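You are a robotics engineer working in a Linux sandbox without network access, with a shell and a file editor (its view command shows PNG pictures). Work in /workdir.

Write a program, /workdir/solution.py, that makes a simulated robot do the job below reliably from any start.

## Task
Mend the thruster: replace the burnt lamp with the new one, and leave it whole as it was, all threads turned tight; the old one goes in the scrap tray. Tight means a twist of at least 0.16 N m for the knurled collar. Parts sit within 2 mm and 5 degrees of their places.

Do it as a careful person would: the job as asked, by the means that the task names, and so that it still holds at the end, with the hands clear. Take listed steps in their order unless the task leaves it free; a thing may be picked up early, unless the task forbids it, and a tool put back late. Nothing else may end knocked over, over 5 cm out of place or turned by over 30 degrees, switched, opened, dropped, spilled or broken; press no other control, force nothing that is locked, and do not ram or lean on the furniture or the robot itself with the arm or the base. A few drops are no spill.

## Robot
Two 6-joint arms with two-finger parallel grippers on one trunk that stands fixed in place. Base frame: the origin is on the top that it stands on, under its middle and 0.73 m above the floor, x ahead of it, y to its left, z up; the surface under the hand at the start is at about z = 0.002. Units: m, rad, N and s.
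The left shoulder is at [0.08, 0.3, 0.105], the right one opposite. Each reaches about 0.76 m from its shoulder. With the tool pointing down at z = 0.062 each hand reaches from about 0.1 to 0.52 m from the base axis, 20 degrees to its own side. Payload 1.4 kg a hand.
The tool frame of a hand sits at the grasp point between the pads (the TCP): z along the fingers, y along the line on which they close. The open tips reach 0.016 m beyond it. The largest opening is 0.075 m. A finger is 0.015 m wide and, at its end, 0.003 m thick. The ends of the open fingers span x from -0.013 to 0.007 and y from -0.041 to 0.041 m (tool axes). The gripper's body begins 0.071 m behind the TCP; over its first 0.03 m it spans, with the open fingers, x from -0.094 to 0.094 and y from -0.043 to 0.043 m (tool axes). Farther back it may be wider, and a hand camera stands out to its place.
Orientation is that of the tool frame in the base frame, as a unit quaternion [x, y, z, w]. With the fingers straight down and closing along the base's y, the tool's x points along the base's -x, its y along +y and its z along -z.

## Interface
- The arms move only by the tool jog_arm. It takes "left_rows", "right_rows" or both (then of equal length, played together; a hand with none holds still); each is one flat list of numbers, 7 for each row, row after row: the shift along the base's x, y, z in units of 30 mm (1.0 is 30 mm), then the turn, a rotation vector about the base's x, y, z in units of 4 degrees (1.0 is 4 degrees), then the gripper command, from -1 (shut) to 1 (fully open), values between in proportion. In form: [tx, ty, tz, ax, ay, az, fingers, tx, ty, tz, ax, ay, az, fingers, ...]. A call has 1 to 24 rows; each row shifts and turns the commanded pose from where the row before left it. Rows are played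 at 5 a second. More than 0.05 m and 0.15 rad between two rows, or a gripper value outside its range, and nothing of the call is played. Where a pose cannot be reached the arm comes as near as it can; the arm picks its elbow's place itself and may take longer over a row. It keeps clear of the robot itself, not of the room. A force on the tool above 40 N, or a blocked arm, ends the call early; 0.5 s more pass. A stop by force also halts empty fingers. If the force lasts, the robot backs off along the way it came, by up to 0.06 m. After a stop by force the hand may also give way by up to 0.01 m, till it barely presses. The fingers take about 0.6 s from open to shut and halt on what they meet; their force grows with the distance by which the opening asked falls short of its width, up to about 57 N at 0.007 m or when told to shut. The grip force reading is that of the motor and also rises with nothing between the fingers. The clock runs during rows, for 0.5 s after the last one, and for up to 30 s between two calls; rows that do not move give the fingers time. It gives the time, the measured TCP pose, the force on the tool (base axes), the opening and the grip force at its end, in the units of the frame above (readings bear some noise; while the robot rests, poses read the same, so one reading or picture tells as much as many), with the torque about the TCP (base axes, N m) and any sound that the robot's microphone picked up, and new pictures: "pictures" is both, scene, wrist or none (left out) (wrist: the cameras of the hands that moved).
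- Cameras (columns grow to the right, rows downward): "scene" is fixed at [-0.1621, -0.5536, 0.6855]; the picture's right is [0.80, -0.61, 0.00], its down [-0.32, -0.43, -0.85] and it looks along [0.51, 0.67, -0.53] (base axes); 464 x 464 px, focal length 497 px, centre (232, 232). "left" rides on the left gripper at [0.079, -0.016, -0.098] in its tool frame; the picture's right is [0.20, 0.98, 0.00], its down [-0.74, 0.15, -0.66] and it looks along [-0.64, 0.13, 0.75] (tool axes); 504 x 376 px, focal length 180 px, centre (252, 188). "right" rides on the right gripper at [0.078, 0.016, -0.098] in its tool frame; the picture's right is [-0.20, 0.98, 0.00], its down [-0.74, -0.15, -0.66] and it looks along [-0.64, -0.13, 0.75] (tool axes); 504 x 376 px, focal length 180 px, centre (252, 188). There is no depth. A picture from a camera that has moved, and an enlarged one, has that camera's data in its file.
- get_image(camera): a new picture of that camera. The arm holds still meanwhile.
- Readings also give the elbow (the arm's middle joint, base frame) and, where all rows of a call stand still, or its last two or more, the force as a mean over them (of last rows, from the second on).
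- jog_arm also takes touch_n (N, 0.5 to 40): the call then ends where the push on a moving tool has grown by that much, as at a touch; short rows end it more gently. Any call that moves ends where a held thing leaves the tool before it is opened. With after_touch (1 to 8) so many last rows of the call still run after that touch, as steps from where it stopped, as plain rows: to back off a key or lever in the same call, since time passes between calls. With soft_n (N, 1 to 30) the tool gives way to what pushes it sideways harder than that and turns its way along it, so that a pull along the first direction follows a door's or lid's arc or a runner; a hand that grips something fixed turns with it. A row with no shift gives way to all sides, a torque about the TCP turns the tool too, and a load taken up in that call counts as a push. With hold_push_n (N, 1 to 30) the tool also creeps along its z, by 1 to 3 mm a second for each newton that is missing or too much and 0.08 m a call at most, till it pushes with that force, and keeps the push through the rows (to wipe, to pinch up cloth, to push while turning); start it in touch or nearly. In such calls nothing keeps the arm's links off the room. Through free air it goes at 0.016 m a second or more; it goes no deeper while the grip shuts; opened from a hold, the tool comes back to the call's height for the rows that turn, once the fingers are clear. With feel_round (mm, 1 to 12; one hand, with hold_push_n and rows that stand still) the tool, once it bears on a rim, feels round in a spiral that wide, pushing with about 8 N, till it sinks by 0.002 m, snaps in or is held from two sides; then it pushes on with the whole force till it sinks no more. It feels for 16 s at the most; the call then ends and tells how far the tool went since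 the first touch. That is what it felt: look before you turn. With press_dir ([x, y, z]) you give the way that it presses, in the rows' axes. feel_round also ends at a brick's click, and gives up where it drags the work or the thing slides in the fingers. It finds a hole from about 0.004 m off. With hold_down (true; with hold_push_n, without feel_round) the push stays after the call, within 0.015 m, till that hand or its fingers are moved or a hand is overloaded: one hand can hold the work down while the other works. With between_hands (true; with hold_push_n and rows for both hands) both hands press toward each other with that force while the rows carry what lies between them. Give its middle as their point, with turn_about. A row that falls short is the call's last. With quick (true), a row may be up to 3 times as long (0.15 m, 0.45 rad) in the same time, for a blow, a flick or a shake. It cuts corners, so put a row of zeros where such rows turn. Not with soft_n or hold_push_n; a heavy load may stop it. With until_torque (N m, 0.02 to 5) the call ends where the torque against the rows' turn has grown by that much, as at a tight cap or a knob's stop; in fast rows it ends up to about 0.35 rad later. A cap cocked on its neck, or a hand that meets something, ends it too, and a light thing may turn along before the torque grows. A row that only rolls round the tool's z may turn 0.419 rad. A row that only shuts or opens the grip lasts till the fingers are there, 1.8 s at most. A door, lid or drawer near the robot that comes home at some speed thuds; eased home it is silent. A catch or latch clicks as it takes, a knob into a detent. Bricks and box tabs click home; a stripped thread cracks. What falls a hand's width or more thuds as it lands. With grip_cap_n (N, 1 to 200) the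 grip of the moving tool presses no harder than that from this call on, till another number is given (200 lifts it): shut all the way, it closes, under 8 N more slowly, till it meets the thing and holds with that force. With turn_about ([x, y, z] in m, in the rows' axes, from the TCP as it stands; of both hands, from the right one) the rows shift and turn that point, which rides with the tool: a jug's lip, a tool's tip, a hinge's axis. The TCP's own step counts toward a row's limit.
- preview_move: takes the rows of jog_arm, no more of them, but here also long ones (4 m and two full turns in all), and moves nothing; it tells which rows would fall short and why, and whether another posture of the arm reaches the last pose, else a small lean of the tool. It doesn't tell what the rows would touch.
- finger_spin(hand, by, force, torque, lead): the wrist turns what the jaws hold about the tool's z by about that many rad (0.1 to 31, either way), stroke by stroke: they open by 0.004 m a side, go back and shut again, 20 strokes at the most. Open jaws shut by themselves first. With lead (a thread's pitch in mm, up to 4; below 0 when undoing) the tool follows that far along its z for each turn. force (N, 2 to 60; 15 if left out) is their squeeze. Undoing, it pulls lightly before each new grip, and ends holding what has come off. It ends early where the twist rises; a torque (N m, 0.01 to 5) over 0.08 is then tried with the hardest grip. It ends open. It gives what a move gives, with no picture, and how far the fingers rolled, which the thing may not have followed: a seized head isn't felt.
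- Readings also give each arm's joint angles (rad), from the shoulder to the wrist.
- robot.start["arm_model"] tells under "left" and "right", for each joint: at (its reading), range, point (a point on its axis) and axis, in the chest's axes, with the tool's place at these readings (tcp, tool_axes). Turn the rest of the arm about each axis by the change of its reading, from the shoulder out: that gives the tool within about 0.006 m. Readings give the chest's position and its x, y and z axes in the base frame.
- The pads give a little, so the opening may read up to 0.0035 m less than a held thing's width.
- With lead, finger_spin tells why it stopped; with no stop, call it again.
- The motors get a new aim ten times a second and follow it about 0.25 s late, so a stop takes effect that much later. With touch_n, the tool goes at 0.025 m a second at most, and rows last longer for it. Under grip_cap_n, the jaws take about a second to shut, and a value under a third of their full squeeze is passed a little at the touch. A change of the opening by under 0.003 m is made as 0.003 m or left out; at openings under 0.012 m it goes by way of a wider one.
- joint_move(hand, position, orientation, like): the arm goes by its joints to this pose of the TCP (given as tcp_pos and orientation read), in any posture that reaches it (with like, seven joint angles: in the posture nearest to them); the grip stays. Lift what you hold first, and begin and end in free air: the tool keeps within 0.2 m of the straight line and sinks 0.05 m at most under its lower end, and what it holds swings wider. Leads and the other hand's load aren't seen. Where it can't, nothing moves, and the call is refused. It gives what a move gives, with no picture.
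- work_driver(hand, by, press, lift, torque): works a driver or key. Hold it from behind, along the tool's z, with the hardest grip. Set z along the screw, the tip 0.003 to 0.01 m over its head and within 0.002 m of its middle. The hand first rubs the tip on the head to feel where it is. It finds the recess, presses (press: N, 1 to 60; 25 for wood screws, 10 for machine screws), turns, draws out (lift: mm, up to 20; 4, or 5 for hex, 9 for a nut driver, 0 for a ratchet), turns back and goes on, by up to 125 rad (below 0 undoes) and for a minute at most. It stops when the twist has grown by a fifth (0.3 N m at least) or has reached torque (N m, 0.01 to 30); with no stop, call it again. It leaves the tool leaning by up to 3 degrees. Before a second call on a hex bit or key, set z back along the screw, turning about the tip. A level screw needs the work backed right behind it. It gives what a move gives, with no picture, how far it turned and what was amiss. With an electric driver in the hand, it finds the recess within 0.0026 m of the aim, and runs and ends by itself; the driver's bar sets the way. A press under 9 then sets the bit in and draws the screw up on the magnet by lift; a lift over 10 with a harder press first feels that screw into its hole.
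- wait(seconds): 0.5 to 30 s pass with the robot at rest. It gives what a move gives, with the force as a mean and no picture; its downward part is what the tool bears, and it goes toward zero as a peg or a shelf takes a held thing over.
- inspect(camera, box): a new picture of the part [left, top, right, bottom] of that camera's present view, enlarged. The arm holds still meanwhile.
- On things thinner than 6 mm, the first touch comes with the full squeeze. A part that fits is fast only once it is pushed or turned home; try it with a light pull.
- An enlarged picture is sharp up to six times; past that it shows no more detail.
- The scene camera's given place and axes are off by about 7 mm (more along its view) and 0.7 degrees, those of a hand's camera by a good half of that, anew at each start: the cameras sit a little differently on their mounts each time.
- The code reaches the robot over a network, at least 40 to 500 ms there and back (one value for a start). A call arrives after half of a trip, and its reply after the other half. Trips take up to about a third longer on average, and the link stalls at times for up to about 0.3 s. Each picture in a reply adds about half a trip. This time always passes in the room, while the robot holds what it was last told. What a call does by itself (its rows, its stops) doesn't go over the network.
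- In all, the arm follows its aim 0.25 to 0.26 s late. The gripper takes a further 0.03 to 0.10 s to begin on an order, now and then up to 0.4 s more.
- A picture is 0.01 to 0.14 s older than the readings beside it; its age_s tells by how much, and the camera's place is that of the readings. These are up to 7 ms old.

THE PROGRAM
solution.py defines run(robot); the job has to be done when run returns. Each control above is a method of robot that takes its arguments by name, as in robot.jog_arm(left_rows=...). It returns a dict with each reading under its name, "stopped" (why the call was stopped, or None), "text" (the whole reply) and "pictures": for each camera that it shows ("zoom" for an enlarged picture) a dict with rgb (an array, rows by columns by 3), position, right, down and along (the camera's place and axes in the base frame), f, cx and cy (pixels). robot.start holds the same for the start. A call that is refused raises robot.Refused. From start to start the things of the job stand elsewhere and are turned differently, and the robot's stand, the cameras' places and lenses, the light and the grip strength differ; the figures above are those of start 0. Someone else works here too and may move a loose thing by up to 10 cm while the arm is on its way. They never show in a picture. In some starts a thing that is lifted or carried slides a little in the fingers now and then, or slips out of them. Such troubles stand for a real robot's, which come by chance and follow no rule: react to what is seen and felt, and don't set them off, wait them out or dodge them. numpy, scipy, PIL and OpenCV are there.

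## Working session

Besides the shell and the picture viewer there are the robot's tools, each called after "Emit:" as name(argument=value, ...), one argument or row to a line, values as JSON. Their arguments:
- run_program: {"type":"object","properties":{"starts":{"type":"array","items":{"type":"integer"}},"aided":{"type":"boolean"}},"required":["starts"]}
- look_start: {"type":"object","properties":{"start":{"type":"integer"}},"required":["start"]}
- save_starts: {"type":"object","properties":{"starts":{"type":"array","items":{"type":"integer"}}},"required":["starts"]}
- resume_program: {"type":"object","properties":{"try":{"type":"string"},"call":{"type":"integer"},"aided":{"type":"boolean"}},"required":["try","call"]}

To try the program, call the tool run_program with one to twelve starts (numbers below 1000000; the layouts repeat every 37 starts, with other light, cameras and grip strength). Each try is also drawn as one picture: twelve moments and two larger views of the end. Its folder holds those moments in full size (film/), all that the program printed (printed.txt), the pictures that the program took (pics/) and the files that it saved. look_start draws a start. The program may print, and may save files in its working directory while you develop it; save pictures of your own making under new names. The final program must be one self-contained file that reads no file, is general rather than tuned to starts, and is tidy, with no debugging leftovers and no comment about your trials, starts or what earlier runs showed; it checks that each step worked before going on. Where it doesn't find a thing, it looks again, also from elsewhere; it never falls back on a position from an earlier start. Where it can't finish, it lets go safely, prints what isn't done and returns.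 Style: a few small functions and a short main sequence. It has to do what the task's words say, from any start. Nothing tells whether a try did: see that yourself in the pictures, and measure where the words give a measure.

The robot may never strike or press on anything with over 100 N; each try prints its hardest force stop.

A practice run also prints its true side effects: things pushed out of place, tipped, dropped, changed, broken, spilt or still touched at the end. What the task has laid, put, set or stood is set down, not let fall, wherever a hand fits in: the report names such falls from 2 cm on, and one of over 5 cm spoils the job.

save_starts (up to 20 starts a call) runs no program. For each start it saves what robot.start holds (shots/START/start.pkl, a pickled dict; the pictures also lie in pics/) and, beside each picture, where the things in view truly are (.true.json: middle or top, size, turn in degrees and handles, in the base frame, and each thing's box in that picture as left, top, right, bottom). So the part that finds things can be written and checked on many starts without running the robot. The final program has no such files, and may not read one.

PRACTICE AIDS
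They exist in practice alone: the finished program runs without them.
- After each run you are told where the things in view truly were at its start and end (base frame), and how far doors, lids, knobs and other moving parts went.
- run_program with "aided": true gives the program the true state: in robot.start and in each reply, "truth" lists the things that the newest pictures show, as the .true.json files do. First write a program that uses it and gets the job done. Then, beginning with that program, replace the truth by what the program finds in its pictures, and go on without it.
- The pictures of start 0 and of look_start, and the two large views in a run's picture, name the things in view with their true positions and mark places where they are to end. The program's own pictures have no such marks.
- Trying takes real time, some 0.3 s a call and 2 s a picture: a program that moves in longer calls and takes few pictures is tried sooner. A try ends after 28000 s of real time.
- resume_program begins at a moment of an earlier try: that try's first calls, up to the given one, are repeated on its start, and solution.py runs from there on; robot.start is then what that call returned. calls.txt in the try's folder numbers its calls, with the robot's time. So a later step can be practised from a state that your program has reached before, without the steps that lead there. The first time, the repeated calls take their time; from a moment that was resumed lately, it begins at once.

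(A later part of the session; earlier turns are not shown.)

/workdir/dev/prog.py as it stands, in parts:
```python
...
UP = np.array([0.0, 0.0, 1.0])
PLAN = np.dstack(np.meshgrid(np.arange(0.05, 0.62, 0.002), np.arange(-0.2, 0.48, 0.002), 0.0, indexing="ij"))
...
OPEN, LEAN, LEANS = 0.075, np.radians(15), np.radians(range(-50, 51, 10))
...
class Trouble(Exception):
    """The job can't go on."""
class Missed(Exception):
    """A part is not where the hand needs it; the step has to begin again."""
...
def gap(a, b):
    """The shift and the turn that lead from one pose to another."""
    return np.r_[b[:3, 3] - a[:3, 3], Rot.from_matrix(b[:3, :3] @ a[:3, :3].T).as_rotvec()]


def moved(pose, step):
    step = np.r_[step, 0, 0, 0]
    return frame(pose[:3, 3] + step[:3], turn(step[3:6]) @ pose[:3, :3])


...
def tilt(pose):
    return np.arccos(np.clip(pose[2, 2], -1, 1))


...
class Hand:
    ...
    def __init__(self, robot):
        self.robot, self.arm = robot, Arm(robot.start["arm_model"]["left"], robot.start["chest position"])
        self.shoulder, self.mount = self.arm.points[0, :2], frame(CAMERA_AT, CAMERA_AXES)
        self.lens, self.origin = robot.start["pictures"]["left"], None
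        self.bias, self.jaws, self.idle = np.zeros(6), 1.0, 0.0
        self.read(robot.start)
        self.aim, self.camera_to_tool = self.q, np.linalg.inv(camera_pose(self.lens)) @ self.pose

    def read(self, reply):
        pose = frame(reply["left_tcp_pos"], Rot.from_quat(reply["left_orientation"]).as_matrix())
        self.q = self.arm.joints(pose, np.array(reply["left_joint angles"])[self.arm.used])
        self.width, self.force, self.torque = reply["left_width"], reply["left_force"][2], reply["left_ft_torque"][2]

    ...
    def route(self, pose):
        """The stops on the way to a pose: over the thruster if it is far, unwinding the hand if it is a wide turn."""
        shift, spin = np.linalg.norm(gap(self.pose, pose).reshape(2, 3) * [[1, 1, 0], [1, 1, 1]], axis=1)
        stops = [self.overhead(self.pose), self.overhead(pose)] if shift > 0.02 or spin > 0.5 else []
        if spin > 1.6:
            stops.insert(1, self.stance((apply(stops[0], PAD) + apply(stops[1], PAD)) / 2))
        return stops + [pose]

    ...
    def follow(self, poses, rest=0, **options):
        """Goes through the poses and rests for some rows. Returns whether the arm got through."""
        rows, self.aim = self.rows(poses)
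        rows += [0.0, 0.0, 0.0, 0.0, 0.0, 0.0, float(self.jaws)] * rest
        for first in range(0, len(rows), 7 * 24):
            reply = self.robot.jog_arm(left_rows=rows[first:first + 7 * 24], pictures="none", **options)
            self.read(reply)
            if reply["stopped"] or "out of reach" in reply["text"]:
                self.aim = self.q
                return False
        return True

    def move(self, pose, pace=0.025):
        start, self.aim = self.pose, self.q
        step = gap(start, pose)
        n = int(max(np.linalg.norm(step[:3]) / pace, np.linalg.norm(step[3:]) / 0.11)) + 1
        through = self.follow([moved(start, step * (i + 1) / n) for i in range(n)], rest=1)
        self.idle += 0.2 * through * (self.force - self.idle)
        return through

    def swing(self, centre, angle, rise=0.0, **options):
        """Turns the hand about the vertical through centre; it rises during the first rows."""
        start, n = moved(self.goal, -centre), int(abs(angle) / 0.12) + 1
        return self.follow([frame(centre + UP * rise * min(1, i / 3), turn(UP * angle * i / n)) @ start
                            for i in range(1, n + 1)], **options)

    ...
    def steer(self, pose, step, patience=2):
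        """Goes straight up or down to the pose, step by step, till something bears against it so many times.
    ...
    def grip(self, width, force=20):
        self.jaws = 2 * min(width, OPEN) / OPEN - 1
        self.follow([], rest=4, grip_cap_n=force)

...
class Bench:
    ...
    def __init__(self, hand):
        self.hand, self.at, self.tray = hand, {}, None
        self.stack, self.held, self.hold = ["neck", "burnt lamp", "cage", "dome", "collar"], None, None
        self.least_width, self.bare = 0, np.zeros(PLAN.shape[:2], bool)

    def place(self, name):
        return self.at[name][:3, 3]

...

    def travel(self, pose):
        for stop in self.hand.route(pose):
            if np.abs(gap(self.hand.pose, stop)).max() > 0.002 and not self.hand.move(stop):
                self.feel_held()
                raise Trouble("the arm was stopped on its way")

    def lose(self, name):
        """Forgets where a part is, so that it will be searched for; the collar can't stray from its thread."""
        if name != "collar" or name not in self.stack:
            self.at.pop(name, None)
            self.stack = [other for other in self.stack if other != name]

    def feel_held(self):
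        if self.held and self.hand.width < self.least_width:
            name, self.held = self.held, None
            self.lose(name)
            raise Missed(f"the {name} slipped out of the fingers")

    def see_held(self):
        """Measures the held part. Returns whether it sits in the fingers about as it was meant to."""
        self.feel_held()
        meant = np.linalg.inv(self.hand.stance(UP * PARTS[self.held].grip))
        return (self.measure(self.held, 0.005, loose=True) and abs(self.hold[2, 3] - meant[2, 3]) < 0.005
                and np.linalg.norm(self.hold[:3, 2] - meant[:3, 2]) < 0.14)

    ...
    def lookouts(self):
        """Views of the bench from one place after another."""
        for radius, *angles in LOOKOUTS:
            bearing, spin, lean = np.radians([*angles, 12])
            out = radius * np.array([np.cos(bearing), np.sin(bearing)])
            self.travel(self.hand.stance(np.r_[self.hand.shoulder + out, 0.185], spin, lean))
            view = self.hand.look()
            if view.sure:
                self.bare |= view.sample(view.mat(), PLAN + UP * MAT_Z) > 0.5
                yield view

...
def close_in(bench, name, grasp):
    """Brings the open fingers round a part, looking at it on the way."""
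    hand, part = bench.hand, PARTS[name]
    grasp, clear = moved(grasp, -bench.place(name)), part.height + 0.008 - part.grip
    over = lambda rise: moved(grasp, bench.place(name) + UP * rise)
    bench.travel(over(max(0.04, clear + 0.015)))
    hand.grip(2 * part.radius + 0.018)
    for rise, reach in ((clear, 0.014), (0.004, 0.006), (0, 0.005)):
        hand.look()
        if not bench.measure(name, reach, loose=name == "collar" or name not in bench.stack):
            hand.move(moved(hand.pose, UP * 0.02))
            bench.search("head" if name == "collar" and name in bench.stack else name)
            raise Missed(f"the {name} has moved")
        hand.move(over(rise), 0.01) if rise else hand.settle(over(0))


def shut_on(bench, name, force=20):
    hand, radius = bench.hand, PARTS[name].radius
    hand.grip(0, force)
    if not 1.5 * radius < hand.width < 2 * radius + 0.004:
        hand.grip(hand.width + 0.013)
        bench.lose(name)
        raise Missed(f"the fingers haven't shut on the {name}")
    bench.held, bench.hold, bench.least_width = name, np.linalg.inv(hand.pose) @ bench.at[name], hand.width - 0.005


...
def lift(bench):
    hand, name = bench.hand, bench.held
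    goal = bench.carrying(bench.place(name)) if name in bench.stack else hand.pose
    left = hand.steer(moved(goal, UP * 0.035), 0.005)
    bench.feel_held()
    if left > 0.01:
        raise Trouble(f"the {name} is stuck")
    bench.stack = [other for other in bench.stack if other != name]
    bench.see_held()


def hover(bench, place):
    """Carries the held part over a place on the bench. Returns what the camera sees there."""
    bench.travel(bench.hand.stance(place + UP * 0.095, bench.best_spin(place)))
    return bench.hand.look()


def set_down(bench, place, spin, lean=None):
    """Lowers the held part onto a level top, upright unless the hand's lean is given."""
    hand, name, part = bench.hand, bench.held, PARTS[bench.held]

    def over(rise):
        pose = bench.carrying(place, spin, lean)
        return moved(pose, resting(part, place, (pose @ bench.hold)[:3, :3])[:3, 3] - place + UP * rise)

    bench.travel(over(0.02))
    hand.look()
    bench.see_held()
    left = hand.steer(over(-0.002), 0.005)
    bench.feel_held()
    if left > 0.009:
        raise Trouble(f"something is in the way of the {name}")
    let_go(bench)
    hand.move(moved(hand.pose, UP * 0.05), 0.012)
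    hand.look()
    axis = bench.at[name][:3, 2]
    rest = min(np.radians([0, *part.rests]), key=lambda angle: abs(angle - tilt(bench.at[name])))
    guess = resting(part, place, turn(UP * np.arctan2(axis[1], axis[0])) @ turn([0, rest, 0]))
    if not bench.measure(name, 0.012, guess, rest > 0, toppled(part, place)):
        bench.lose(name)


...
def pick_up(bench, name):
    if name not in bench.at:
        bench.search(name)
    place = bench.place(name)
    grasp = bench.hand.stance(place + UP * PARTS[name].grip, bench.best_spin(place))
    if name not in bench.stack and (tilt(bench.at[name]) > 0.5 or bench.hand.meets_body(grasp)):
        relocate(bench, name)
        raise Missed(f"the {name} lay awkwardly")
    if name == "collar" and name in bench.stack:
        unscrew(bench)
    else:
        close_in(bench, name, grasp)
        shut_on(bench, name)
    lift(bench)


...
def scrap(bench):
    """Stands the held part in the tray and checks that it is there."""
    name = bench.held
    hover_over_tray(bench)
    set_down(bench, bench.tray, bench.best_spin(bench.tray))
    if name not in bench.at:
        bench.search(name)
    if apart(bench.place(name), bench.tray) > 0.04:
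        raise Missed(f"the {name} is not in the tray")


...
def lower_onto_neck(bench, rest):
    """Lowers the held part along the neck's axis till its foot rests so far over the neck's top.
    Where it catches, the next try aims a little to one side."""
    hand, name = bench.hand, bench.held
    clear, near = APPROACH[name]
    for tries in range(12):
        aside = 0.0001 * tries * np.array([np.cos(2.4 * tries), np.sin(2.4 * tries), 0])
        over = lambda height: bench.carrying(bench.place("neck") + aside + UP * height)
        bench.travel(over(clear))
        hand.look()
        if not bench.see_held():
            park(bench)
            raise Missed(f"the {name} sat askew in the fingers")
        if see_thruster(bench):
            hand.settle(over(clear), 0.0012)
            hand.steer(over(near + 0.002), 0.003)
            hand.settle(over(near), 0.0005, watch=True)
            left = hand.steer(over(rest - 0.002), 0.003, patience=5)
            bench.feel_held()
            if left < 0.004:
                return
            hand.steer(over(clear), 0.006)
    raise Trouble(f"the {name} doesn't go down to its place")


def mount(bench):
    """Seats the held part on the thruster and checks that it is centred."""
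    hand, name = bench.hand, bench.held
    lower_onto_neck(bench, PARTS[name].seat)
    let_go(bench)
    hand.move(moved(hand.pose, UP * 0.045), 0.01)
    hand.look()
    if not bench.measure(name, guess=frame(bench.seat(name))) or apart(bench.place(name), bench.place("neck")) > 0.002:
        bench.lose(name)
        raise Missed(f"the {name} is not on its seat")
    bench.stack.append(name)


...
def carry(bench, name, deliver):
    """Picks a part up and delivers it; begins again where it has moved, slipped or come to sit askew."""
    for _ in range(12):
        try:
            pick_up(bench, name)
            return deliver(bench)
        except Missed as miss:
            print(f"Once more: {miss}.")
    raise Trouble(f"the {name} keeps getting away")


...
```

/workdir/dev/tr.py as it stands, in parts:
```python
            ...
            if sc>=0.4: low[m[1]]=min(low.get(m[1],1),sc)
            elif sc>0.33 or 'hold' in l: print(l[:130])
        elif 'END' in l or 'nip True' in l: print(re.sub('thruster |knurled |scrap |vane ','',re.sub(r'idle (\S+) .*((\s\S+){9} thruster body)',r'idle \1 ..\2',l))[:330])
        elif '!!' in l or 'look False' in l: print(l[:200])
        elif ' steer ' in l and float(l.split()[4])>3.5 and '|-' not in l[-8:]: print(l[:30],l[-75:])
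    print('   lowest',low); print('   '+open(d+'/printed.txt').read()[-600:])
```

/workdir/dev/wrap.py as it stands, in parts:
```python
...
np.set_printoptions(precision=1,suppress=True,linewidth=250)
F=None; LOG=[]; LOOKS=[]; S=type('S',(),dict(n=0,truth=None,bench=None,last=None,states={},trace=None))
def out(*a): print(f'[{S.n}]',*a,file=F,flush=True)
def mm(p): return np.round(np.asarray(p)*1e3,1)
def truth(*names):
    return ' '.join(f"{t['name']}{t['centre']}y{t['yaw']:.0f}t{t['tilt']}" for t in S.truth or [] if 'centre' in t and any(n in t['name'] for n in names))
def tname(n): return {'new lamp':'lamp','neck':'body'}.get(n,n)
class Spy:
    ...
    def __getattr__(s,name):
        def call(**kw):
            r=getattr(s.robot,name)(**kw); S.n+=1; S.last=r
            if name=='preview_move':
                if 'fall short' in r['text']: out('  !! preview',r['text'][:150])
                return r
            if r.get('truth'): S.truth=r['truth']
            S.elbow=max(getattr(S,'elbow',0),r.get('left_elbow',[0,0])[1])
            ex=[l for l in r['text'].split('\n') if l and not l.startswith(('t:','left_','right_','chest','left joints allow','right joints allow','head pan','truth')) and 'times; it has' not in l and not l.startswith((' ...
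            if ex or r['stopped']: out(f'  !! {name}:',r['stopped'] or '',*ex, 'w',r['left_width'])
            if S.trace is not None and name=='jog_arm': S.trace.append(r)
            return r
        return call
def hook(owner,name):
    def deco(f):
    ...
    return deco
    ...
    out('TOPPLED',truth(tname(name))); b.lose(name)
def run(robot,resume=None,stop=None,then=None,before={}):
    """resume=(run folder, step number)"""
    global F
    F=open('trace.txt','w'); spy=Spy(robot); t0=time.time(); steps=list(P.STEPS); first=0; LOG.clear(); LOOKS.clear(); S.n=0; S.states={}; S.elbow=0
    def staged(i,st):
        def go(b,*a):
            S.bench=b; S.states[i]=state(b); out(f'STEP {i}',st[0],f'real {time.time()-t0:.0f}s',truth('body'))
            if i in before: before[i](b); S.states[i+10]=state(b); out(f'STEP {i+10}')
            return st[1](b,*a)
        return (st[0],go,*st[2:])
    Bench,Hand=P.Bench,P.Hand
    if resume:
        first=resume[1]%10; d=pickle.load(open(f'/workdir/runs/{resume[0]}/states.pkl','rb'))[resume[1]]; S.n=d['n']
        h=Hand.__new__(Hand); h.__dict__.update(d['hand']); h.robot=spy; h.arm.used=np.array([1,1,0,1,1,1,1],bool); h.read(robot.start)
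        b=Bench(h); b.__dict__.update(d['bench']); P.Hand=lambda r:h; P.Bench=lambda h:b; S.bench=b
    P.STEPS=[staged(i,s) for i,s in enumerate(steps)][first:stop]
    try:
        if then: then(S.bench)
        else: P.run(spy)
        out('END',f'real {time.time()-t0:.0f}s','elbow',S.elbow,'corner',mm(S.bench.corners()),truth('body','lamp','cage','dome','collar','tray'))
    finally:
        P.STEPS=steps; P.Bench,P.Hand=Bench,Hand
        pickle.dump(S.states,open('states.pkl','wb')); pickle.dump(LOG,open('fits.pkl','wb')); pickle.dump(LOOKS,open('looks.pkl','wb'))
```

```bash
cd /workdir; python3 - <<'E'
s=open('dev/prog.py').read()
def rep(a,b,n=1):
    global s
    assert s.count(a)==n,(s.count(a),a)
    s=s.replace(a,b)
def between(a,b,new):
    global s
    i=s.index(a); j=s.index(b,i) if b else len(s); s=s[:i]+new+s[j:]
rep('''        self.bias, self.jaws, self.idle = np.zeros(6), 1.0, 0.0
''','''        self.bias, self.jaws, self.idle, self.held_width = np.zeros(6), 1.0, 0.0, 0.0
''')
rep('''            if reply["stopped"] or "out of reach" in reply["text"]:
                self.aim = self.q
                return False
        return True
''','''            slipped = self.width < self.held_width - 0.005
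            if slipped or reply["stopped"] or "out of reach" in reply["text"]:
                self.aim, self.blocked = self.q, "left the tool" not in reply["text"]
                if slipped:
                    self.grip(self.held_width + 0.013)
                    raise Missed("it slipped out of the fingers")
                return False
        return True
''')
rep('''        self.jaws = 2 * min(width, OPEN) / OPEN - 1
''','''        self.jaws, self.held_width = 2 * min(width, OPEN) / OPEN - 1, 0.0
''')
rep('''        self.least_width, self.bare = 0, np.zeros(PLAN.shape[:2], bool)
''','''        self.bare = np.zeros(PLAN.shape[:2], bool)
''')
between('    def travel(self, pose)','    def lose(self','')
rep('''    def swing(self, centre''','''    def travel(self, pose):
        for stop in self.route(pose):
            for tries in range(3):
                if np.abs(gap(self.pose, stop)).max() < 0.002 or self.move(stop):
                    break
                if self.blocked or tries == 2:
                    raise Trouble("the arm was stopped on its way")

    def swing(self, centre''')
rep('self.travel(self.hand.stance','self.hand.travel(self.hand.stance')
s=s.replace('bench.travel(bench.hand.','bench.hand.travel(bench.hand.').replace('bench.travel(','hand.travel(')
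between('    def feel_held(self)','    def see_held','')
rep('        self.feel_held()\n','')
rep('    bench.held, bench.hold, bench.least_width = name, np.linalg.inv(hand.pose) @ bench.at[name], hand.width - 0.005\n',
    '    bench.held, bench.hold, hand.held_width = name, np.linalg.inv(hand.pose) @ bench.at[name], hand.width\n')
rep('''    left = hand.steer(moved(goal, UP * 0.035), 0.005)
    bench.feel_held()
    if left > 0.01:
''','''    if hand.steer(moved(goal, UP * 0.035), 0.005) > 0.01:
''')
rep('''    left = hand.steer(over(-0.002), 0.005)
    bench.feel_held()
    if left > 0.009:
''','''    if hand.steer(over(-0.002), 0.005) > 0.009:
''')
rep('''            left = hand.steer(over(rest - 0.002), 0.003, patience=5)
            bench.feel_held()
            if left < 0.004:
''','''            if hand.steer(over(rest - 0.002), 0.003, patience=5) < 0.004:
''')
rep('''            print(f"Once more: {miss}.")
''','''            print(f"Once more for the {name}: {miss}.")
            if bench.held:
                bench.held = None
                bench.lose(name)
''')
for a,b in [('f"the {name} has moved"','"it has moved"'),('f"the fingers haven\'t shut on the {name}"','"the fingers haven\'t shut on it"'),('f"the {name} lay awkwardly"','"it lay awkwardly"'),('f"the {name} is not in the tray"','"it is not in the tray"'),('f"the {name} sat askew in the fingers"','"it sat askew in the fingers"'),('f"the {name} is not on its seat"','"it is not on its seat"')]: rep(a,b)
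rep("self.bias, self.jaws, self.idle, self.held_width = np.zeros(6), 1.0, 0.0, 0.0","self.bias, self.jaws, self.idle, self.held_width, self.blocked = np.zeros(6), 1.0, 0.0, 0.0, False")
open('dev/prog.py','w').write(s)
w=open('dev/wrap.py').read()
w=w.replace("h.__dict__.update(d['hand']); h.robot=spy;","h.held_width=0; h.__dict__.update(d['hand']); h.robot=spy;")
open('dev/wrap.py','w').write(w)
E
grep -n "feel_held\|least_width\|travel(" dev/prog.py; awk 'length>120' dev/prog.py; sed -n '/^def screw_on/,/^def withdraw/p' dev/prog.py
```

```text
512:    def travel(self, pose):
700:            self.hand.travel(self.hand.stance(np.r_[self.hand.shoulder + out, 0.185], spin, lean))
779:    hand.travel(over(max(0.04, clear + 0.015)))
856:    bench.hand.travel(bench.hand.stance(place + UP * 0.095, bench.best_spin(place)))
868:    hand.travel(over(0.02))
1003:        hand.travel(over(clear))
def screw_on(bench):
    """Sets the held collar on the thread and turns it tight."""
    hand, span, height = bench.hand, stroke_span(bench), THREAD
    lower_onto_neck(bench, PARTS["collar"].seat + THREAD)
    bench.stack.append("collar")
    bench.at["collar"] = hand.pose @ bench.hold
    hand.swing(bench.place("collar"), -span, until_torque=0.25)
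    idle = [hand.torque]
    for _ in range(30):
        height = regrip(bench, span, 20 if height > 0.002 else 35)
        if height > 0.0011:
            hand.swing(bench.place("collar"), -2 * span, -0.002, until_torque=0.25)
            idle.append(hand.torque)
        elif nip_up(bench, span, np.median(idle)):
            let_go(bench)
            hand.move(moved(hand.pose, UP * 0.06), 0.01)
            return
    raise Trouble("the collar doesn't turn tight")


def carry(bench, name, deliver):
    """Picks a part up and delivers it; begins again where it has moved, slipped or come to sit askew."""
    for _ in range(12):
        try:
            pick_up(bench, name)
            return deliver(bench)
        except Missed as miss:
            print(f"Once more for the {name}: {miss}.")
            if bench.held:
                bench.held = None
                bench.lose(name)
    raise Trouble(f"the {name} keeps getting away")


def withdraw(bench):
```

```bash
cd /workdir; python3 - <<'E'
w=open('dev/wrap.py').read()
w=w.replace("""        def call(**kw):
            r=getattr(s.robot,name)(**kw); S.n+=1; S.last=r
""","""        def call(**kw):
            b=S.bench
            if name=='jog_arm' and S.drops and b and b.held and b.hand.held_width and b.held in S.which and 'until_torque' not in kw and not(b.held=='collar' and 'collar' in b.stack):
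                n=len(kw['left_rows'])//7; hit=np.nonzero(S.rng.random(n)<S.p)[0]
                if len(hit):
                    S.drops-=1; j=2*(b.hand.width+.008)/.075-1
                    kw['left_rows']=kw['left_rows'][:7*hit[0]+7]+[0,0,0,0,0,0,j]*2+[0,0,0,0,0,0,-1]*5
                    kw['left_rows']=kw['left_rows'][-7*24:]
                    r=s.robot.jog_arm(**kw); S.n+=1; out('  !! DROP',b.held,'from',mm(r['left_tcp_pos']),'neck',mm(b.place('neck')),r['left_width']); S.dropped=b.held; return r
            r=getattr(s.robot,name)(**kw); S.n+=1; S.last=r
""")
w=w.replace("dict(n=0,truth=None,","dict(drops=0,dropped=None,n=0,truth=None,")
w=w.replace("def run(robot,resume=None,stop=None,then=None,before={}):","""@hook(P.Bench,'search')
def _(o,b,name):
    try: o(b,name)
    finally: out('  !! searched',name,mm(b.place(name)) if name in b.at else None,round(np.degrees(P.tilt(b.at[name]))) if name in b.at else '',truth(tname(name)))
def run(robot,resume=None,stop=None,then=None,before={},drops=0,p=1/150,which=tuple(P.PARTS)):""")
w=w.replace("    global F\n","    global F\n    S.drops,S.p,S.which,S.rng=drops,p,which,np.random.default_rng()\n")
open('dev/wrap.py','w').write(w)
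t=open('dev/tr.py').read()
t=t.replace("elif sc>0.33 or 'hold' in l: print(l[:130])","elif sc>0.37 or 'hold' in l: print(l[:130])")
t=t.replace("elif 'END' in l or 'nip True' in l:","elif 'END' in l: pass\n        elif 'nip True' in l:")
t=t.replace("elif '!!' in l or","elif '!! preview' in l: pass\n        elif '!!' in l or").replace("print('   lowest',low); ","")
open('dev/tr.py','w').write(t)
E
cat > solution.py <<'E'
import sys; sys.path.insert(0,'/workdir/dev')
import wrap
def run(robot): wrap.run(robot,drops=3)
E
python3 -c "import sys; sys.path.insert(0,'dev'); import wrap"
```

```text
(no output)
```

Emit:
run_program(
  starts=[51,52,53,55,56,57,58,60],
  aided=true,
)

```text
start 51: the program ran to its end; ended at 1083 s after 720 calls; force stops 0; side effects: none; picture: runs/046_start51/film.png
truly, at the start (base frame, m): thruster body middle [0.332, 0.11, 0.058], turned -82.0 degrees; lamp middle [0.343, 0.009, 0.012], turned -83.0 degrees; thruster dome middle [0.332, 0.11, 0.132], turned -82.0 degrees; knurled collar middle [0.332, 0.11, 0.114], turned -82.0 degrees; scrap top [0.3, 0.283, 0.006], turned -90.0 degrees; landing leg middle [0.441, -0.263, 0.044], turned 180.0 degrees; landing leg middle [0.441, -0.219, 0.044], turned -180.0 degrees; white fuel tank middle [0.34, -0.262, 0.024], turned -90.0 degrees; scrap tray middle [0.3, 0.283, 0.013], turned -90.0 degrees; orange fuel tank middle [0.34, -0.202, 0.024], turned -90.0 degrees; landing leg middle [0.441, -0.175, 0.044], turned -180.0 degrees; moon base middle [0.37, -0.412, 0.037], turned -90.0 degrees; orange fuel tank middle [0.27, -0.262, 0.024], turned -90.0 degrees; landing leg middle [0.441, -0.131, 0.044], turned -180.0 degrees; white fuel tank middle [0.28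, -0.137, 0.024], turned -90.0 degrees; leaflet middle [0.638, 0.194, 0.133], turned -90.0 degrees
truly, at the end (base frame, m): thruster body middle [0.333, 0.11, 0.058], turned -83.0 degrees; thruster dome middle [0.333, 0.11, 0.132], turned -88.0 degrees; knurled collar middle [0.333, 0.11, 0.114], turned -26.0 degrees; burnt lamp middle [0.302, 0.284, 0.016], turned -50.0 degrees; scrap top [0.3, 0.283, 0.006], turned -90.0 degrees; landing leg middle [0.441, -0.263, 0.044], turned 180.0 degrees; landing leg middle [0.441, -0.219, 0.044], turned -180.0 degrees; white fuel tank middle [0.34, -0.262, 0.024], turned -90.0 degrees; orange fuel tank middle [0.34, -0.202, 0.024], turned -90.0 degrees; landing leg middle [0.441, -0.175, 0.044], turned -180.0 degrees; moon base middle [0.37, -0.412, 0.037], turned -90.0 degrees; orange fuel tank middle [0.27, -0.262, 0.024], turned -90.0 degrees; landing leg middle [0.441, -0.131, 0.044], turned -180.0 degrees; white fuel tank middle [0.28, -0.137, 0.024], turned -90.0 degrees; scrap tray middle [0.3, 0.283, 0.013], turned -90.0 degrees; leaflet middle [0.644, -0.442, 0.133], turned -90.0 degrees
Once more for the burnt lamp: it slipped out of the fingers.

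start 52: the program ran to its end; ended at 766 s after 648 calls; force stops 0; side effects: none; picture: runs/046_start52/film.png
truly, at the start (base frame, m): thruster body middle [0.338, 0.075, 0.058], turned -83.0 degrees; lamp middle [0.213, 0.073, 0.012], turned -170.0 degrees; thruster dome middle [0.338, 0.075, 0.132], turned -83.0 degrees; knurled collar middle [0.338, 0.075, 0.114], turned -83.0 degrees; scrap top [0.3, 0.283, 0.006], turned -90.0 degrees; landing leg middle [0.441, -0.263, 0.044], turned 180.0 degrees; landing leg middle [0.441, -0.219, 0.044], turned -180.0 degrees; white fuel tank middle [0.34, -0.262, 0.024], turned -90.0 degrees; scrap tray middle [0.3, 0.283, 0.013], turned -90.0 degrees; orange fuel tank middle [0.34, -0.202, 0.024], turned -90.0 degrees; landing leg middle [0.441, -0.175, 0.044], turned -180.0 degrees; moon base middle [0.37, -0.412, 0.037], turned -90.0 degrees; orange fuel tank middle [0.27, -0.262, 0.024], turned -90.0 degrees; landing leg middle [0.441, -0.131, 0.044], turned -180.0 degrees; leaflet middle [0.65, 0.167, 0.133], turned -90.0 degrees; leaflet middle [0.644, -0.442, 0.133], turned -90.0 degrees
truly, at the end (base frame, m): thruster body middle [0.335, 0.077, 0.058], turned -83.0 degrees; thruster dome middle [0.335, 0.077, 0.132], turned -83.0 degrees; knurled collar middle [0.335, 0.077, 0.114], turned -46.0 degrees; burnt lamp middle [0.304, 0.284, 0.016], turned -45.0 degrees; scrap top [0.3, 0.283, 0.006], turned -90.0 degrees; landing leg middle [0.441, -0.263, 0.044], turned 180.0 degrees; landing leg middle [0.441, -0.219, 0.044], turned -180.0 degrees; white fuel tank middle [0.34, -0.262, 0.024], turned -90.0 degrees; orange fuel tank middle [0.34, -0.202, 0.024], turned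 -90.0 degrees; landing leg middle [0.441, -0.175, 0.044], turned -180.0 degrees; moon base middle [0.37, -0.412, 0.037], turned -90.0 degrees; orange fuel tank middle [0.27, -0.262, 0.024], turned -90.0 degrees; landing leg middle [0.441, -0.131, 0.044], turned -180.0 degrees; leaflet middle [0.644, -0.442, 0.133], turned -90.0 degrees; scrap tray middle [0.3, 0.283, 0.013], turned -90.0 degrees; leaflet middle [0.65, 0.167, 0.133], turned -90.0 degrees

start 53: the program ran to its end; ended at 890 s after 573 calls; force stops 0; side effects: none; picture: runs/046_start53/film.png
truly, at the start (base frame, m): thruster body middle [0.392, 0.229, 0.058], turned -149.0 degrees; lamp middle [0.259, 0.06, 0.012], turned -148.0 degrees; thruster dome middle [0.392, 0.229, 0.132], turned -149.0 degrees; knurled collar middle [0.392, 0.229, 0.114], turned -149.0 degrees; scrap top [0.356, 0.024, 0.006], turned 107.0 degrees; landing leg middle [0.441, -0.263, 0.044], turned 180.0 degrees; landing leg middle [0.441, -0.219, 0.044], turned -180.0 degrees; white fuel tank middle [0.34, -0.262, 0.024], turned -90.0 degrees; landing leg middle [0.441, -0.175, 0.044], turned -180.0 degrees; orange fuel tank middle [0.34, -0.202, 0.024], turned -90.0 degrees; moon base middle [0.37, -0.412, 0.037], turned -90.0 degrees; orange fuel tank middle [0.27, -0.262, 0.024], turned -90.0 degrees; landing leg middle [0.441, -0.131, 0.044], turned -180.0 degrees; leaflet middle [0.644, -0.442, 0.133], turned -90.0 degrees; scrap tray middle [0.356, 0.024, 0.013], turned 107.0 degrees; leaflet middle [0.647, 0.192, 0.133], turned -90.0 degrees
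truly, at the end (base frame, m): thruster body middle [0.392, 0.229, 0.058], turned -149.0 degrees; thruster dome middle [0.392, 0.229, 0.132], turned -150.0 degrees; knurled collar middle [0.392, 0.229, 0.12], turned -93.0 degrees; burnt lamp middle [0.359, 0.02, 0.016], turned 179.0 degrees; scrap top [0.356, 0.024, 0.006], turned 107.0 degrees; landing leg middle [0.441, -0.263, 0.044], turned 180.0 degrees; landing leg middle [0.441, -0.219, 0.044], turned -180.0 degrees; white fuel tank middle [0.34, -0.262, 0.024], turned -90.0 degrees; landing leg middle [0.441, -0.175, 0.044], turned -180.0 degrees; orange fuel tank middle [0.34, -0.202, 0.024], turned -90.0 degrees; moon base middle [0.37, -0.412, 0.037], turned -90.0 degrees; orange fuel tank middle [0.27, -0.262, 0.024], turned -90.0 degrees; landing leg middle [0.441, -0.131, 0.044], turned -180.0 degrees; scrap tray middle [0.356, 0.024, 0.013], turned 107.0 degrees; leaflet middle [0.644, -0.442, 0.133], turned -90.0 degrees; leaflet middle [0.647, 0.192, 0.133], turned -90.0 degrees
Once more for the collar: it slipped out of the fingers.
Can't screw the collar tight: the hand can't get at the collar.
Not done: screw the collar tight

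start 55: the program ran to its end; ended at 1310 s after 799 calls; force stops 2, the hardest at 44 N; side effects: none; picture: runs/046_start55/film.png
truly, at the start (base frame, m): thruster body middle [0.436, 0.153, 0.058], turned -115.0 degrees; lamp middle [0.261, 0.107, 0.012], turned 26.0 degrees; thruster dome middle [0.436, 0.153, 0.132], turned -115.0 degrees; knurled collar middle [0.436, 0.153, 0.114], turned -115.0 degrees; scrap top [0.271, 0.199, 0.006], turned 11.0 degrees; landing leg middle [0.441, -0.213, 0.044], turned 180.0 degrees; moon base middle [0.37, -0.362, 0.037], turned -90.0 degrees; white fuel tank middle [0.34, -0.212, 0.024], turned -90.0 degrees; landing leg middle [0.441, -0.169, 0.044], turned -180.0 degrees; orange fuel tank middle [0.27, -0.212, 0.024], turned -90.0 degrees; orange fuel tank middle [0.34, -0.152, 0.024], turned -90.0 degrees; scrap tray middle [0.271, 0.199, 0.013], turned 11.0 degrees; landing leg middle [0.441, -0.125, 0.044], turned -180.0 degrees; landing leg middle [0.441, -0.081, 0.044], turned -180.0 degrees; leaflet middle [0.644, 0.233, 0.133], turned -90.0 degrees; white fuel tank middle [0.28, -0.087, 0.024], turned -90.0 degrees
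truly, at the end (base frame, m): thruster body middle [0.426, 0.152, 0.058], turned -107.0 degrees; thruster dome middle [0.426, 0.152, 0.132], turned -109.0 degrees; knurled collar middle [0.426, 0.152, 0.12], turned -47.0 degrees; burnt lamp middle [0.276, 0.199, 0.016], turned -117.0 degrees; scrap top [0.271, 0.199, 0.006], turned 10.0 degrees; landing leg middle [0.441, -0.213, 0.044], turned 180.0 degrees; moon base middle [0.37, -0.362, 0.037], turned -90.0 degrees; white fuel tank middle [0.34, -0.212, 0.024], turned -90.0 degrees; landing leg middle [0.441, -0.169, 0.044], turned -180.0 degrees; orange fuel tank middle [0.27, -0.212, 0.024], turned -90.0 degrees; orange fuel tank middle [0.34, -0.152, 0.024], turned -90.0 degrees; landing leg middle [0.441, -0.125, 0.044], turned -180.0 degrees; landing leg middle [0.441, -0.081, 0.044], turned -180.0 degrees; leaflet middle [0.644, 0.233, 0.133], turned -90.0 degrees; white fuel tank middle [0.28, -0.087, 0.024], turned -90.0 degrees; leaflet middle [0.644, -0.392, 0.133], turned -90.0 degrees
Once more for the cage: it slipped out of the fingers.
Once more for the cage: the fingers haven't shut on it.
Once more for the cage: the fingers haven't shut on it.
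Once more for the cage: the fingers haven't shut on it.
Once more for the cage: it has moved.
Once more for the collar: it slipped out of the fingers.
Can't screw the collar tight: the arm was stopped on its way.
Not done: screw the collar tight

start 56: the program ran to its end; ended at 960 s after 743 calls; force stops 0; side effects: none; picture: runs/046_start56/film.png
truly, at the start (base frame, m): thruster body middle [0.367, 0.236, 0.058], turned -104.0 degrees; lamp middle [0.365, -0.002, 0.012], turned 153.0 degrees; thruster dome middle [0.367, 0.236, 0.132], turned -104.0 degrees; knurled collar middle [0.367, 0.236, 0.114], turned -104.0 degrees; scrap top [0.322, 0.091, 0.006], turned 177.0 degrees; landing leg middle [0.441, -0.263, 0.044], turned 180.0 degrees; landing leg middle [0.441, -0.219, 0.044], turned -180.0 degrees; white fuel tank middle [0.34, -0.262, 0.024], turned -90.0 degrees; landing leg middle [0.441, -0.175, 0.044], turned -180.0 degrees; orange fuel tank middle [0.34, -0.202, 0.024], turned -90.0 degrees; moon base middle [0.37, -0.412, 0.037], turned -90.0 degrees; landing leg middle [0.441, -0.131, 0.044], turned -180.0 degrees; white fuel tank middle [0.28, -0.137, 0.024], turned -90.0 degrees; scrap tray middle [0.322, 0.091, 0.013], turned 177.0 degrees; leaflet middle [0.642, 0.205, 0.133], turned -91.0 degrees; leaflet middle [0.644, -0.442, 0.133], turned -90.0 degrees
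truly, at the end (base frame, m): thruster body middle [0.367, 0.236, 0.058], turned -108.0 degrees; thruster dome middle [0.367, 0.236, 0.132], turned -108.0 degrees; knurled collar middle [0.367, 0.236, 0.114], turned -53.0 degrees; burnt lamp middle [0.327, 0.089, 0.016], turned -130.0 degrees; scrap top [0.322, 0.091, 0.006], turned 177.0 degrees; landing leg middle [0.441, -0.263, 0.044], turned 180.0 degrees; landing leg middle [0.441, -0.219, 0.044], turned -180.0 degrees; white fuel tank middle [0.34, -0.262, 0.024], turned -90.0 degrees; landing leg middle [0.441, -0.175, 0.044], turned -180.0 degrees; orange fuel tank middle [0.34, -0.202, 0.024], turned -90.0 degrees; moon base middle [0.37, -0.412, 0.037], turned -90.0 degrees; landing leg middle [0.441, -0.131, 0.044], turned -180.0 degrees; white fuel tank middle [0.28, -0.137, 0.024], turned -90.0 degrees; scrap tray middle [0.322, 0.091, 0.013], turned 177.0 degrees; leaflet middle [0.644, -0.442, 0.133], turned -90.0 degrees; leaflet middle [0.642, 0.205, 0.133], turned -91.0 degrees
Once more for the new lamp: it has moved.
Once more for the dome: it slipped out of the fingers.
Once more for the dome: it slipped out of the fingers.

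start 57: the program ran to its end; ended at 1068 s after 801 calls; force stops 0; side effects: none; picture: runs/046_start57/film.png
truly, at the start (base frame, m): thruster body middle [0.395, 0.084, 0.058], turned -102.0 degrees; lamp middle [0.371, -0.067, 0.01], turned 80.0 degrees; thruster dome middle [0.395, 0.084, 0.132], turned -102.0 degrees; knurled collar middle [0.395, 0.084, 0.114], turned -102.0 degrees; scrap top [0.3, 0.283, 0.006], turned -90.0 degrees; landing leg middle [0.441, -0.263, 0.044], turned 180.0 degrees; landing leg middle [0.441, -0.219, 0.044], turned -180.0 degrees; white fuel tank middle [0.34, -0.262, 0.024], turned -90.0 degrees; scrap tray middle [0.3, 0.283, 0.013], turned -90.0 degrees; orange fuel tank middle [0.34, -0.202, 0.024], turned -90.0 degrees; landing leg middle [0.441, -0.175, 0.044], turned -180.0 degrees; moon base middle [0.37, -0.412, 0.037], turned -90.0 degrees; orange fuel tank middle [0.27, -0.262, 0.024], turned -90.0 degrees; landing leg middle [0.441, -0.131, 0.044], turned -180.0 degrees; white fuel tank middle [0.28, -0.137, 0.024], turned -90.0 degrees; leaflet middle [0.644, 0.183, 0.133], turned -90.0 degrees
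truly, at the end (base frame, m): thruster body middle [0.395, 0.085, 0.058], turned -105.0 degrees; thruster dome middle [0.395, 0.085, 0.132], turned -99.0 degrees; knurled collar middle [0.395, 0.085, 0.114], turned -48.0 degrees; burnt lamp middle [0.303, 0.283, 0.016], turned -75.0 degrees; scrap top [0.3, 0.283, 0.006], turned -90.0 degrees; landing leg middle [0.441, -0.263, 0.044], turned 180.0 degrees; landing leg middle [0.441, -0.219, 0.044], turned -180.0 degrees; white fuel tank middle [0.34, -0.262, 0.024], turned -90.0 degrees; orange fuel tank middle [0.34, -0.202, 0.024], turned -90.0 degrees; landing leg middle [0.441, -0.175, 0.044], turned -180.0 degrees; moon base middle [0.37, -0.412, 0.037], turned -90.0 degrees; orange fuel tank middle [0.27, -0.262, 0.024], turned -90.0 degrees; landing leg middle [0.441, -0.131, 0.044], turned -180.0 degrees; white fuel tank middle [0.28, -0.137, 0.024], turned -90.0 degrees; leaflet middle [0.644, -0.442, 0.133], turned -90.0 degrees; leaflet middle [0.644, 0.183, 0.133], turned -90.0 degrees
Once more for the burnt lamp: it slipped out of the fingers.
Once more for the new lamp: it slipped out of the fingers.
Once more for the new lamp: it has moved.
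Once more for the new lamp: it has moved.

start 58: the program ran to its end; ended at 1175 s after 929 calls; force stops 0; side effects: none; picture: runs/046_start58/film.png
truly, at the start (base frame, m): thruster body middle [0.428, 0.157, 0.058], turned -68.0 degrees; lamp middle [0.272, 0.104, 0.012], turned -130.0 degrees; thruster dome middle [0.428, 0.157, 0.132], turned -68.0 degrees; knurled collar middle [0.428, 0.157, 0.114], turned -68.0 degrees; scrap top [0.3, 0.283, 0.006], turned -90.0 degrees; landing leg middle [0.441, -0.263, 0.044], turned 180.0 degrees; landing leg middle [0.441, -0.219, 0.044], turned -180.0 degrees; white fuel tank middle [0.34, -0.262, 0.024], turned -90.0 degrees; scrap tray middle [0.3, 0.283, 0.013], turned -90.0 degrees; landing leg middle [0.441, -0.175, 0.044], turned -180.0 degrees; orange fuel tank middle [0.34, -0.202, 0.024], turned -90.0 degrees; moon base middle [0.37, -0.412, 0.037], turned -90.0 degrees; orange fuel tank middle [0.27, -0.262, 0.024], turned -90.0 degrees; landing leg middle [0.441, -0.131, 0.044], turned -180.0 degrees; leaflet middle [0.644, 0.183, 0.133], turned -90.0 degrees; leaflet middle [0.644, -0.442, 0.133], turned -90.0 degrees
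truly, at the end (base frame, m): thruster body middle [0.428, 0.158, 0.058], turned -71.0 degrees; thruster dome middle [0.428, 0.158, 0.132], turned -125.0 degrees; knurled collar middle [0.428, 0.158, 0.114], turned -128.0 degrees; burnt lamp middle [0.303, 0.284, 0.016], turned -51.0 degrees; scrap top [0.3, 0.283, 0.006], turned -90.0 degrees; landing leg middle [0.441, -0.263, 0.044], turned 180.0 degrees; landing leg middle [0.441, -0.219, 0.044], turned -180.0 degrees; white fuel tank middle [0.34, -0.262, 0.024], turned -90.0 degrees; landing leg middle [0.441, -0.175, 0.044], turned -180.0 degrees; orange fuel tank middle [0.34, -0.202, 0.024], turned -90.0 degrees; moon base middle [0.37, -0.412, 0.037], turned -90.0 degrees; orange fuel tank middle [0.27, -0.262, 0.024], turned -90.0 degrees; landing leg middle [0.441, -0.131, 0.044], turned -180.0 degrees; leaflet middle [0.644, 0.183, 0.133], turned -90.0 degrees; scrap tray middle [0.3, 0.283, 0.013], turned -90.0 degrees; leaflet middle [0.644, -0.442, 0.133], turned -90.0 degrees
Once more for the collar: it slipped out of the fingers.
Once more for the dome: it slipped out of the fingers.
Once more for the dome: it slipped out of the fingers.
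Once more for the collar: it sat askew in the fingers.

start 60: the program ran to its end; ended at 1007 s after 734 calls; force stops 0; side effects: none; picture: runs/046_start60/film.png
truly, at the start (base frame, m): thruster body middle [0.354, 0.139, 0.058], turned -42.0 degrees; lamp middle [0.416, 0.033, 0.012], turned -113.0 degrees; thruster dome middle [0.354, 0.139, 0.132], turned -42.0 degrees; knurled collar middle [0.354, 0.139, 0.114], turned -42.0 degrees; scrap top [0.3, 0.283, 0.006], turned -90.0 degrees; landing leg middle [0.441, -0.263, 0.044], turned 180.0 degrees; landing leg middle [0.441, -0.219, 0.044], turned -180.0 degrees; white fuel tank middle [0.34, -0.262, 0.024], turned -90.0 degrees; scrap tray middle [0.3, 0.283, 0.013], turned -90.0 degrees; landing leg middle [0.441, -0.175, 0.044], turned -180.0 degrees; orange fuel tank middle [0.34, -0.202, 0.024], turned -90.0 degrees; moon base middle [0.37, -0.412, 0.037], turned -90.0 degrees; orange fuel tank middle [0.27, -0.262, 0.024], turned -90.0 degrees; landing leg middle [0.441, -0.131, 0.044], turned -180.0 degrees; white fuel tank middle [0.28, -0.137, 0.024], turned -90.0 degrees; leaflet middle [0.642, 0.217, 0.133], turned -88.0 degrees
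truly, at the end (base frame, m): thruster body middle [0.354, 0.139, 0.058], turned -42.0 degrees; thruster dome middle [0.354, 0.139, 0.132], turned -52.0 degrees; knurled collar middle [0.354, 0.139, 0.114], turned 47.0 degrees; burnt lamp middle [0.301, 0.283, 0.016], turned -14.0 degrees; scrap top [0.3, 0.283, 0.006], turned -90.0 degrees; landing leg middle [0.441, -0.263, 0.044], turned 180.0 degrees; landing leg middle [0.441, -0.219, 0.044], turned -180.0 degrees; white fuel tank middle [0.34, -0.262, 0.024], turned -90.0 degrees; landing leg middle [0.441, -0.175, 0.044], turned -180.0 degrees; orange fuel tank middle [0.34, -0.202, 0.024], turned -90.0 degrees; moon base middle [0.37, -0.412, 0.037], turned -90.0 degrees; orange fuel tank middle [0.27, -0.262, 0.024], turned -90.0 degrees; landing leg middle [0.441, -0.131, 0.044], turned -180.0 degrees; white fuel tank middle [0.28, -0.137, 0.024], turned -90.0 degrees; scrap tray middle [0.3, 0.283, 0.013], turned -90.0 degrees; leaflet middle [0.644, -0.442, 0.133], turned -90.0 degrees
Once more for the collar: it slipped out of the fingers.
Once more for the new lamp: it has moved.
Once more for the dome: it slipped out of the fingers.
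```

```bash
cd /workdir; python3 dev/tr.py 046 | cut -c1-220
```

```text
== 046_start51
[141]   !! DROP collar from [419.4 211.9  24.5] neck [332.5 107.4 114. ] 0.0538
[270]   !! DROP burnt lamp from [303.5 279.6  78. ] neck [332.5 107.4 114. ] 0.0
[276]   !! searched burnt lamp [304.9 274.5   6.5] 0 burnt lamp[0.305, 0.277, 0.016]y-51t0
[715]    nip True idle 0.06 .. 0.15 0.21 0.29 0.31 0.35 0.56 0.36 0.25 0.58 body[0.333, 0.11, 0.058]y-82t0 collar[0.333, 0.11, 0.114]y-26t0
   Once more for the burnt lamp: it slipped out of the fingers.

== 046_start52
   slid? 20.9 [377]    fit cage [324.1  72.2 136.3] x35 tilt1@127 sc0.48 hold[ 1.   0.4 17.8][-14.5   0.4]
[643]    nip True idle 0.05 .. 0.1 0.11 0.19 0.16 0.24 0.29 0.26 0.48 0.45 body[0.335, 0.077, 0.058]y-83t0 collar[0.335, 0.077, 0.114]y-46t0
   
== 046_start53
[296]   !! DROP new lamp from [255.   46.3  35.4] neck [381.8 226.1 114. ] 0.0187
[329]   !! DROP new lamp from [393.  224.4 140.8] neck [382.1 226.2 114. ] 0.0187
[337]    steer 10 left 3.9 (-0 0.2,4.3|3) (0.5,0.0,4.3|2) (0.4,-0.2,4.0|1) (0.4,0.5,3.9|5) (0.4,0.5,3.9|5)
[353]    look False [-0.1 -0.1  0.1] [ 0.   0.1 -0. ] bias [-1.   1.  -0.9  4.1 -3.1  1.4]
[528]   !! DROP collar from [393.7 225.5 158.7] neck [382.  226.2 114. ] 0.0338
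[558]    fit collar [ 388.   139.  -129.1] x26 tilt92@-149 sc0.39
[570]   !! searched collar [565.6  -6.5  30.2] 91 knurled collar[0.392, 0.229, 0.12]y-93t0
   Once more for the collar: it slipped out of the fingers.
Can't screw the collar tight: the hand can't get at the collar.
Not done: screw the collar tight

== 046_start55
[235]   !! DROP cage from [475.4 347.4 151.2] neck [446.  160.3 114. ] 0.0
[243]   !! searched cage [390.9 122.   27.6] 99 vane cage[0.477, 0.347, 0.013]y-90t0
[268]   !! searched cage [400.6 116.2  16.7] 98 vane cage[0.477, 0.347, 0.013]y-90t0
[301]   !! searched cage [394.5 119.5  23.5] 98 vane cage[0.477, 0.347, 0.013]y-90t0
[326]    fit cage [577.6 440.8   6.4] x30 tilt63@-157 sc0.39
[330]   !! searched cage [487.3 354.1   2. ] 0 vane cage[0.477, 0.347, 0.013]y-90t0
[342]   !! searched cage [461.3 286.4   2. ] 0 vane cage[0.451, 0.279, 0.013]y-60t0
[714]   !! DROP collar from [435.9 153.7 145.1] neck [446.4 160.1 114. ] 0.0342
[781]   !! searched collar [448.5 226.   36.2] 87 knurled collar[0.436, 0.153, 0.12]y-57t0
[788]   !! jog_arm: stopped in row 8 (left hand): the force on the tool passed its limit at 40 N (the readings are from after the stop); the commanded pose is now the measured one stopped in row 8 (le
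[791]   !! jog_arm: stopped in row 12 (left hand): the force on the tool passed its limit at 44 N (the readings are from after the stop); the commanded pose is now the measured one stopped in row 12 (
[796]   !! jog_arm:  left hand out of reach, approached as far as the arm can: row 8 (row 8: joint 4 at its end (1 is at the shoulder); short by 0.007 m and 0.122 rad) w 0.0729
[796]   !! searched collar [ 482.   256.1 -141. ] 99 knurled collar[0.426, 0.152, 0.12]y-47t0
   Once more for the cage: it slipped out of the fingers.
Once more for the cage: the fingers haven't shut on it.
Once more for the cage: the fingers haven't shut on it.
Once more for the cage: the fingers haven't shut on it.
Once more for the cage: it has moved.
Once more for the collar: it slipped out of the fingers.
Can't screw the collar tight: the arm was stopped on its way.
Not done: screw the collar tight

== 046_start56
[290]   !! searched new lamp [447.3 -18.2   2. ] 0 lamp[0.446, -0.015, 0.012]y165t0 burnt lamp[0.327, 0.089, 0.016]y-130t0
[434]   !! DROP dome from [262.6 178.2  52.3] neck [367.7 233.  114. ] 0.0
[440]   !! searched dome [263.1 170.9   2. ] 0 thruster dome[0.263, 0.174, 0.02]y-123t0
[484]   !! DROP dome from [365.1 236.8 162.9] neck [367.8 233.  114. ] 0.0
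[506]   !! searched dome [368.6 232.1 113.9] 0 thruster dome[0.368, 0.235, 0.132]y-103t0
[738]    nip True idle 0.05 .. 0.11 0.15 0.17 0.23 0.23 0.37 0.28 0.41 0.55 body[0.367, 0.236, 0.058]y-108t0 collar[0.367, 0.236, 0.114]y-53t0
   Once more for the new lamp: it has moved.
Once more for the dome: it slipped out of the fingers.
Once more for the dome: it slipped out of the fingers.

== 046_start57
[273]   !! DROP burnt lamp from [300.8 289.7  99.2] neck [395.5  91.4 114. ] 0.0
[279]   !! searched burnt lamp [302.7 298.7   6.5] 0 burnt lamp[0.302, 0.291, 0.016]y-72t0
[316]   !! DROP burnt lamp from [301.3 283.5  25.1] neck [395.5  91.4 114. ] 0.0189
[359]   !! DROP new lamp from [395.2  87.4 145.1] neck [395.4  90.9 114. ] 0.0
[366]    !! flipped
[366]   !! searched new lamp [515.2 -11.6  23.9] 15 lamp[0.396, 0.084, 0.115]y114t0 burnt lamp[0.303, 0.283, 0.016]y-75t0
[378]    !! flipped
[378]   !! searched new lamp [516.7 -10.9  22.1] 15 lamp[0.396, 0.084, 0.115]y114t0 burnt lamp[0.303, 0.283, 0.016]y-75t0
[392]    fit new lamp [497.  -76.9  11. ] x26 tilt92@-3 sc0.39
[393]   !! searched new lamp [398.   89.3 104.4] 1 lamp[0.396, 0.084, 0.115]y114t0 burnt lamp[0.303, 0.283, 0.016]y-75t0
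[796]    nip True idle 0.03 .. 0.11 0.11 0.2 0.24 0.3 0.29 0.28 0.43 0.64 body[0.395, 0.085, 0.058]y-105t0 collar[0.395, 0.085, 0.114]y-48t0
   Once more for the burnt lamp: it slipped out of the fingers.
Once more for the new lamp: it slipped out of the fingers.
Once more for the new lamp: it has moved.
Once more for the new lamp: it has moved.

== 046_start58
[152]   !! DROP collar from [376.7  46.8  44. ] neck [437.7 154.6 114. ] 0.0
[158]   !! searched collar [389.6  41.1   2. ] 0 knurled collar[0.379, 0.044, 0.01]y-145t0
[229]   !! DROP dome from [426.4 161.1 192.1] neck [437.7 154.6 114. ] 0.0
[243]   !! searched dome [438.3 154.3 113.9] 0 thruster dome[0.428, 0.157, 0.132]y-120t0
[553]   !! DROP dome from [429.1 284.6  63.4] neck [437.9 154.4 114. ] 0.0
[559]   !! searched dome [440.1 280.7   2. ] 0 thruster dome[0.43, 0.283, 0.02]y-103t0
[705]    steer 7 left 9.6 (0.4 4,9.8|4) (-0.0,-0.2,9.7|5) (0.1,-0.2,9.7|1) (0.4,0.8,9.4|3) (0.4,0.1,9.6|5)
[718]    fit collar [440.3 153.3 153.1] d[ 2.4 -1.4 -0.2] tilt2@22 sc0.18 hold[-2.1 -0.  19.5][-15.9   1.5]
[924]    nip True idle 0.05 .. 0.07 0.14 0.19 0.21 0.23 0.3 0.29 0.53 0.55 body[0.428, 0.158, 0.058]y-71t0 collar[0.428, 0.158, 0.114]y-128t0
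   Once more for the collar: it slipped out of the fingers.
Once more for the dome: it slipped out of the fingers.
Once more for the dome: it slipped out of the fingers.
Once more for the collar: it sat askew in the fingers.

== 046_start60
[119]   !! jog_arm: stopped in row 1 (left hand): the held thing left the tool; the commanded pose is now the measured one stopped in row 1 (left hand): the held thing left the tool; the commanded pos
[138]   !! jog_arm: stopped in row 4 (left hand): the torque grew by the amount asked; the commanded pose is now the measured one stopped in row 4 (left hand): the torque grew by the amount asked; the
[323]   !! searched new lamp [341.9  24.8   2. ] 0 lamp[0.341, 0.018, 0.012]y-116t0 burnt lamp[0.301, 0.283, 0.016]y-14t0
[475]   !! DROP dome from [417.6 253.   53.5] neck [354.4 146.2 114. ] 0.0
[481]   !! searched dome [418.6 259.5   2. ] 0 thruster dome[0.418, 0.252, 0.02]y-31t0
[729]    nip True idle 0.03 .. 0.1 0.15 0.16 0.2 0.22 0.26 0.19 0.57 0.55 body[0.354, 0.139, 0.058]y-42t0 collar[0.354, 0.139, 0.114]y47t0
   Once more for the collar: it slipped out of the fingers.
Once more for the new lamp: it has moved.
Once more for the dome: it slipped out of the fingers.
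```

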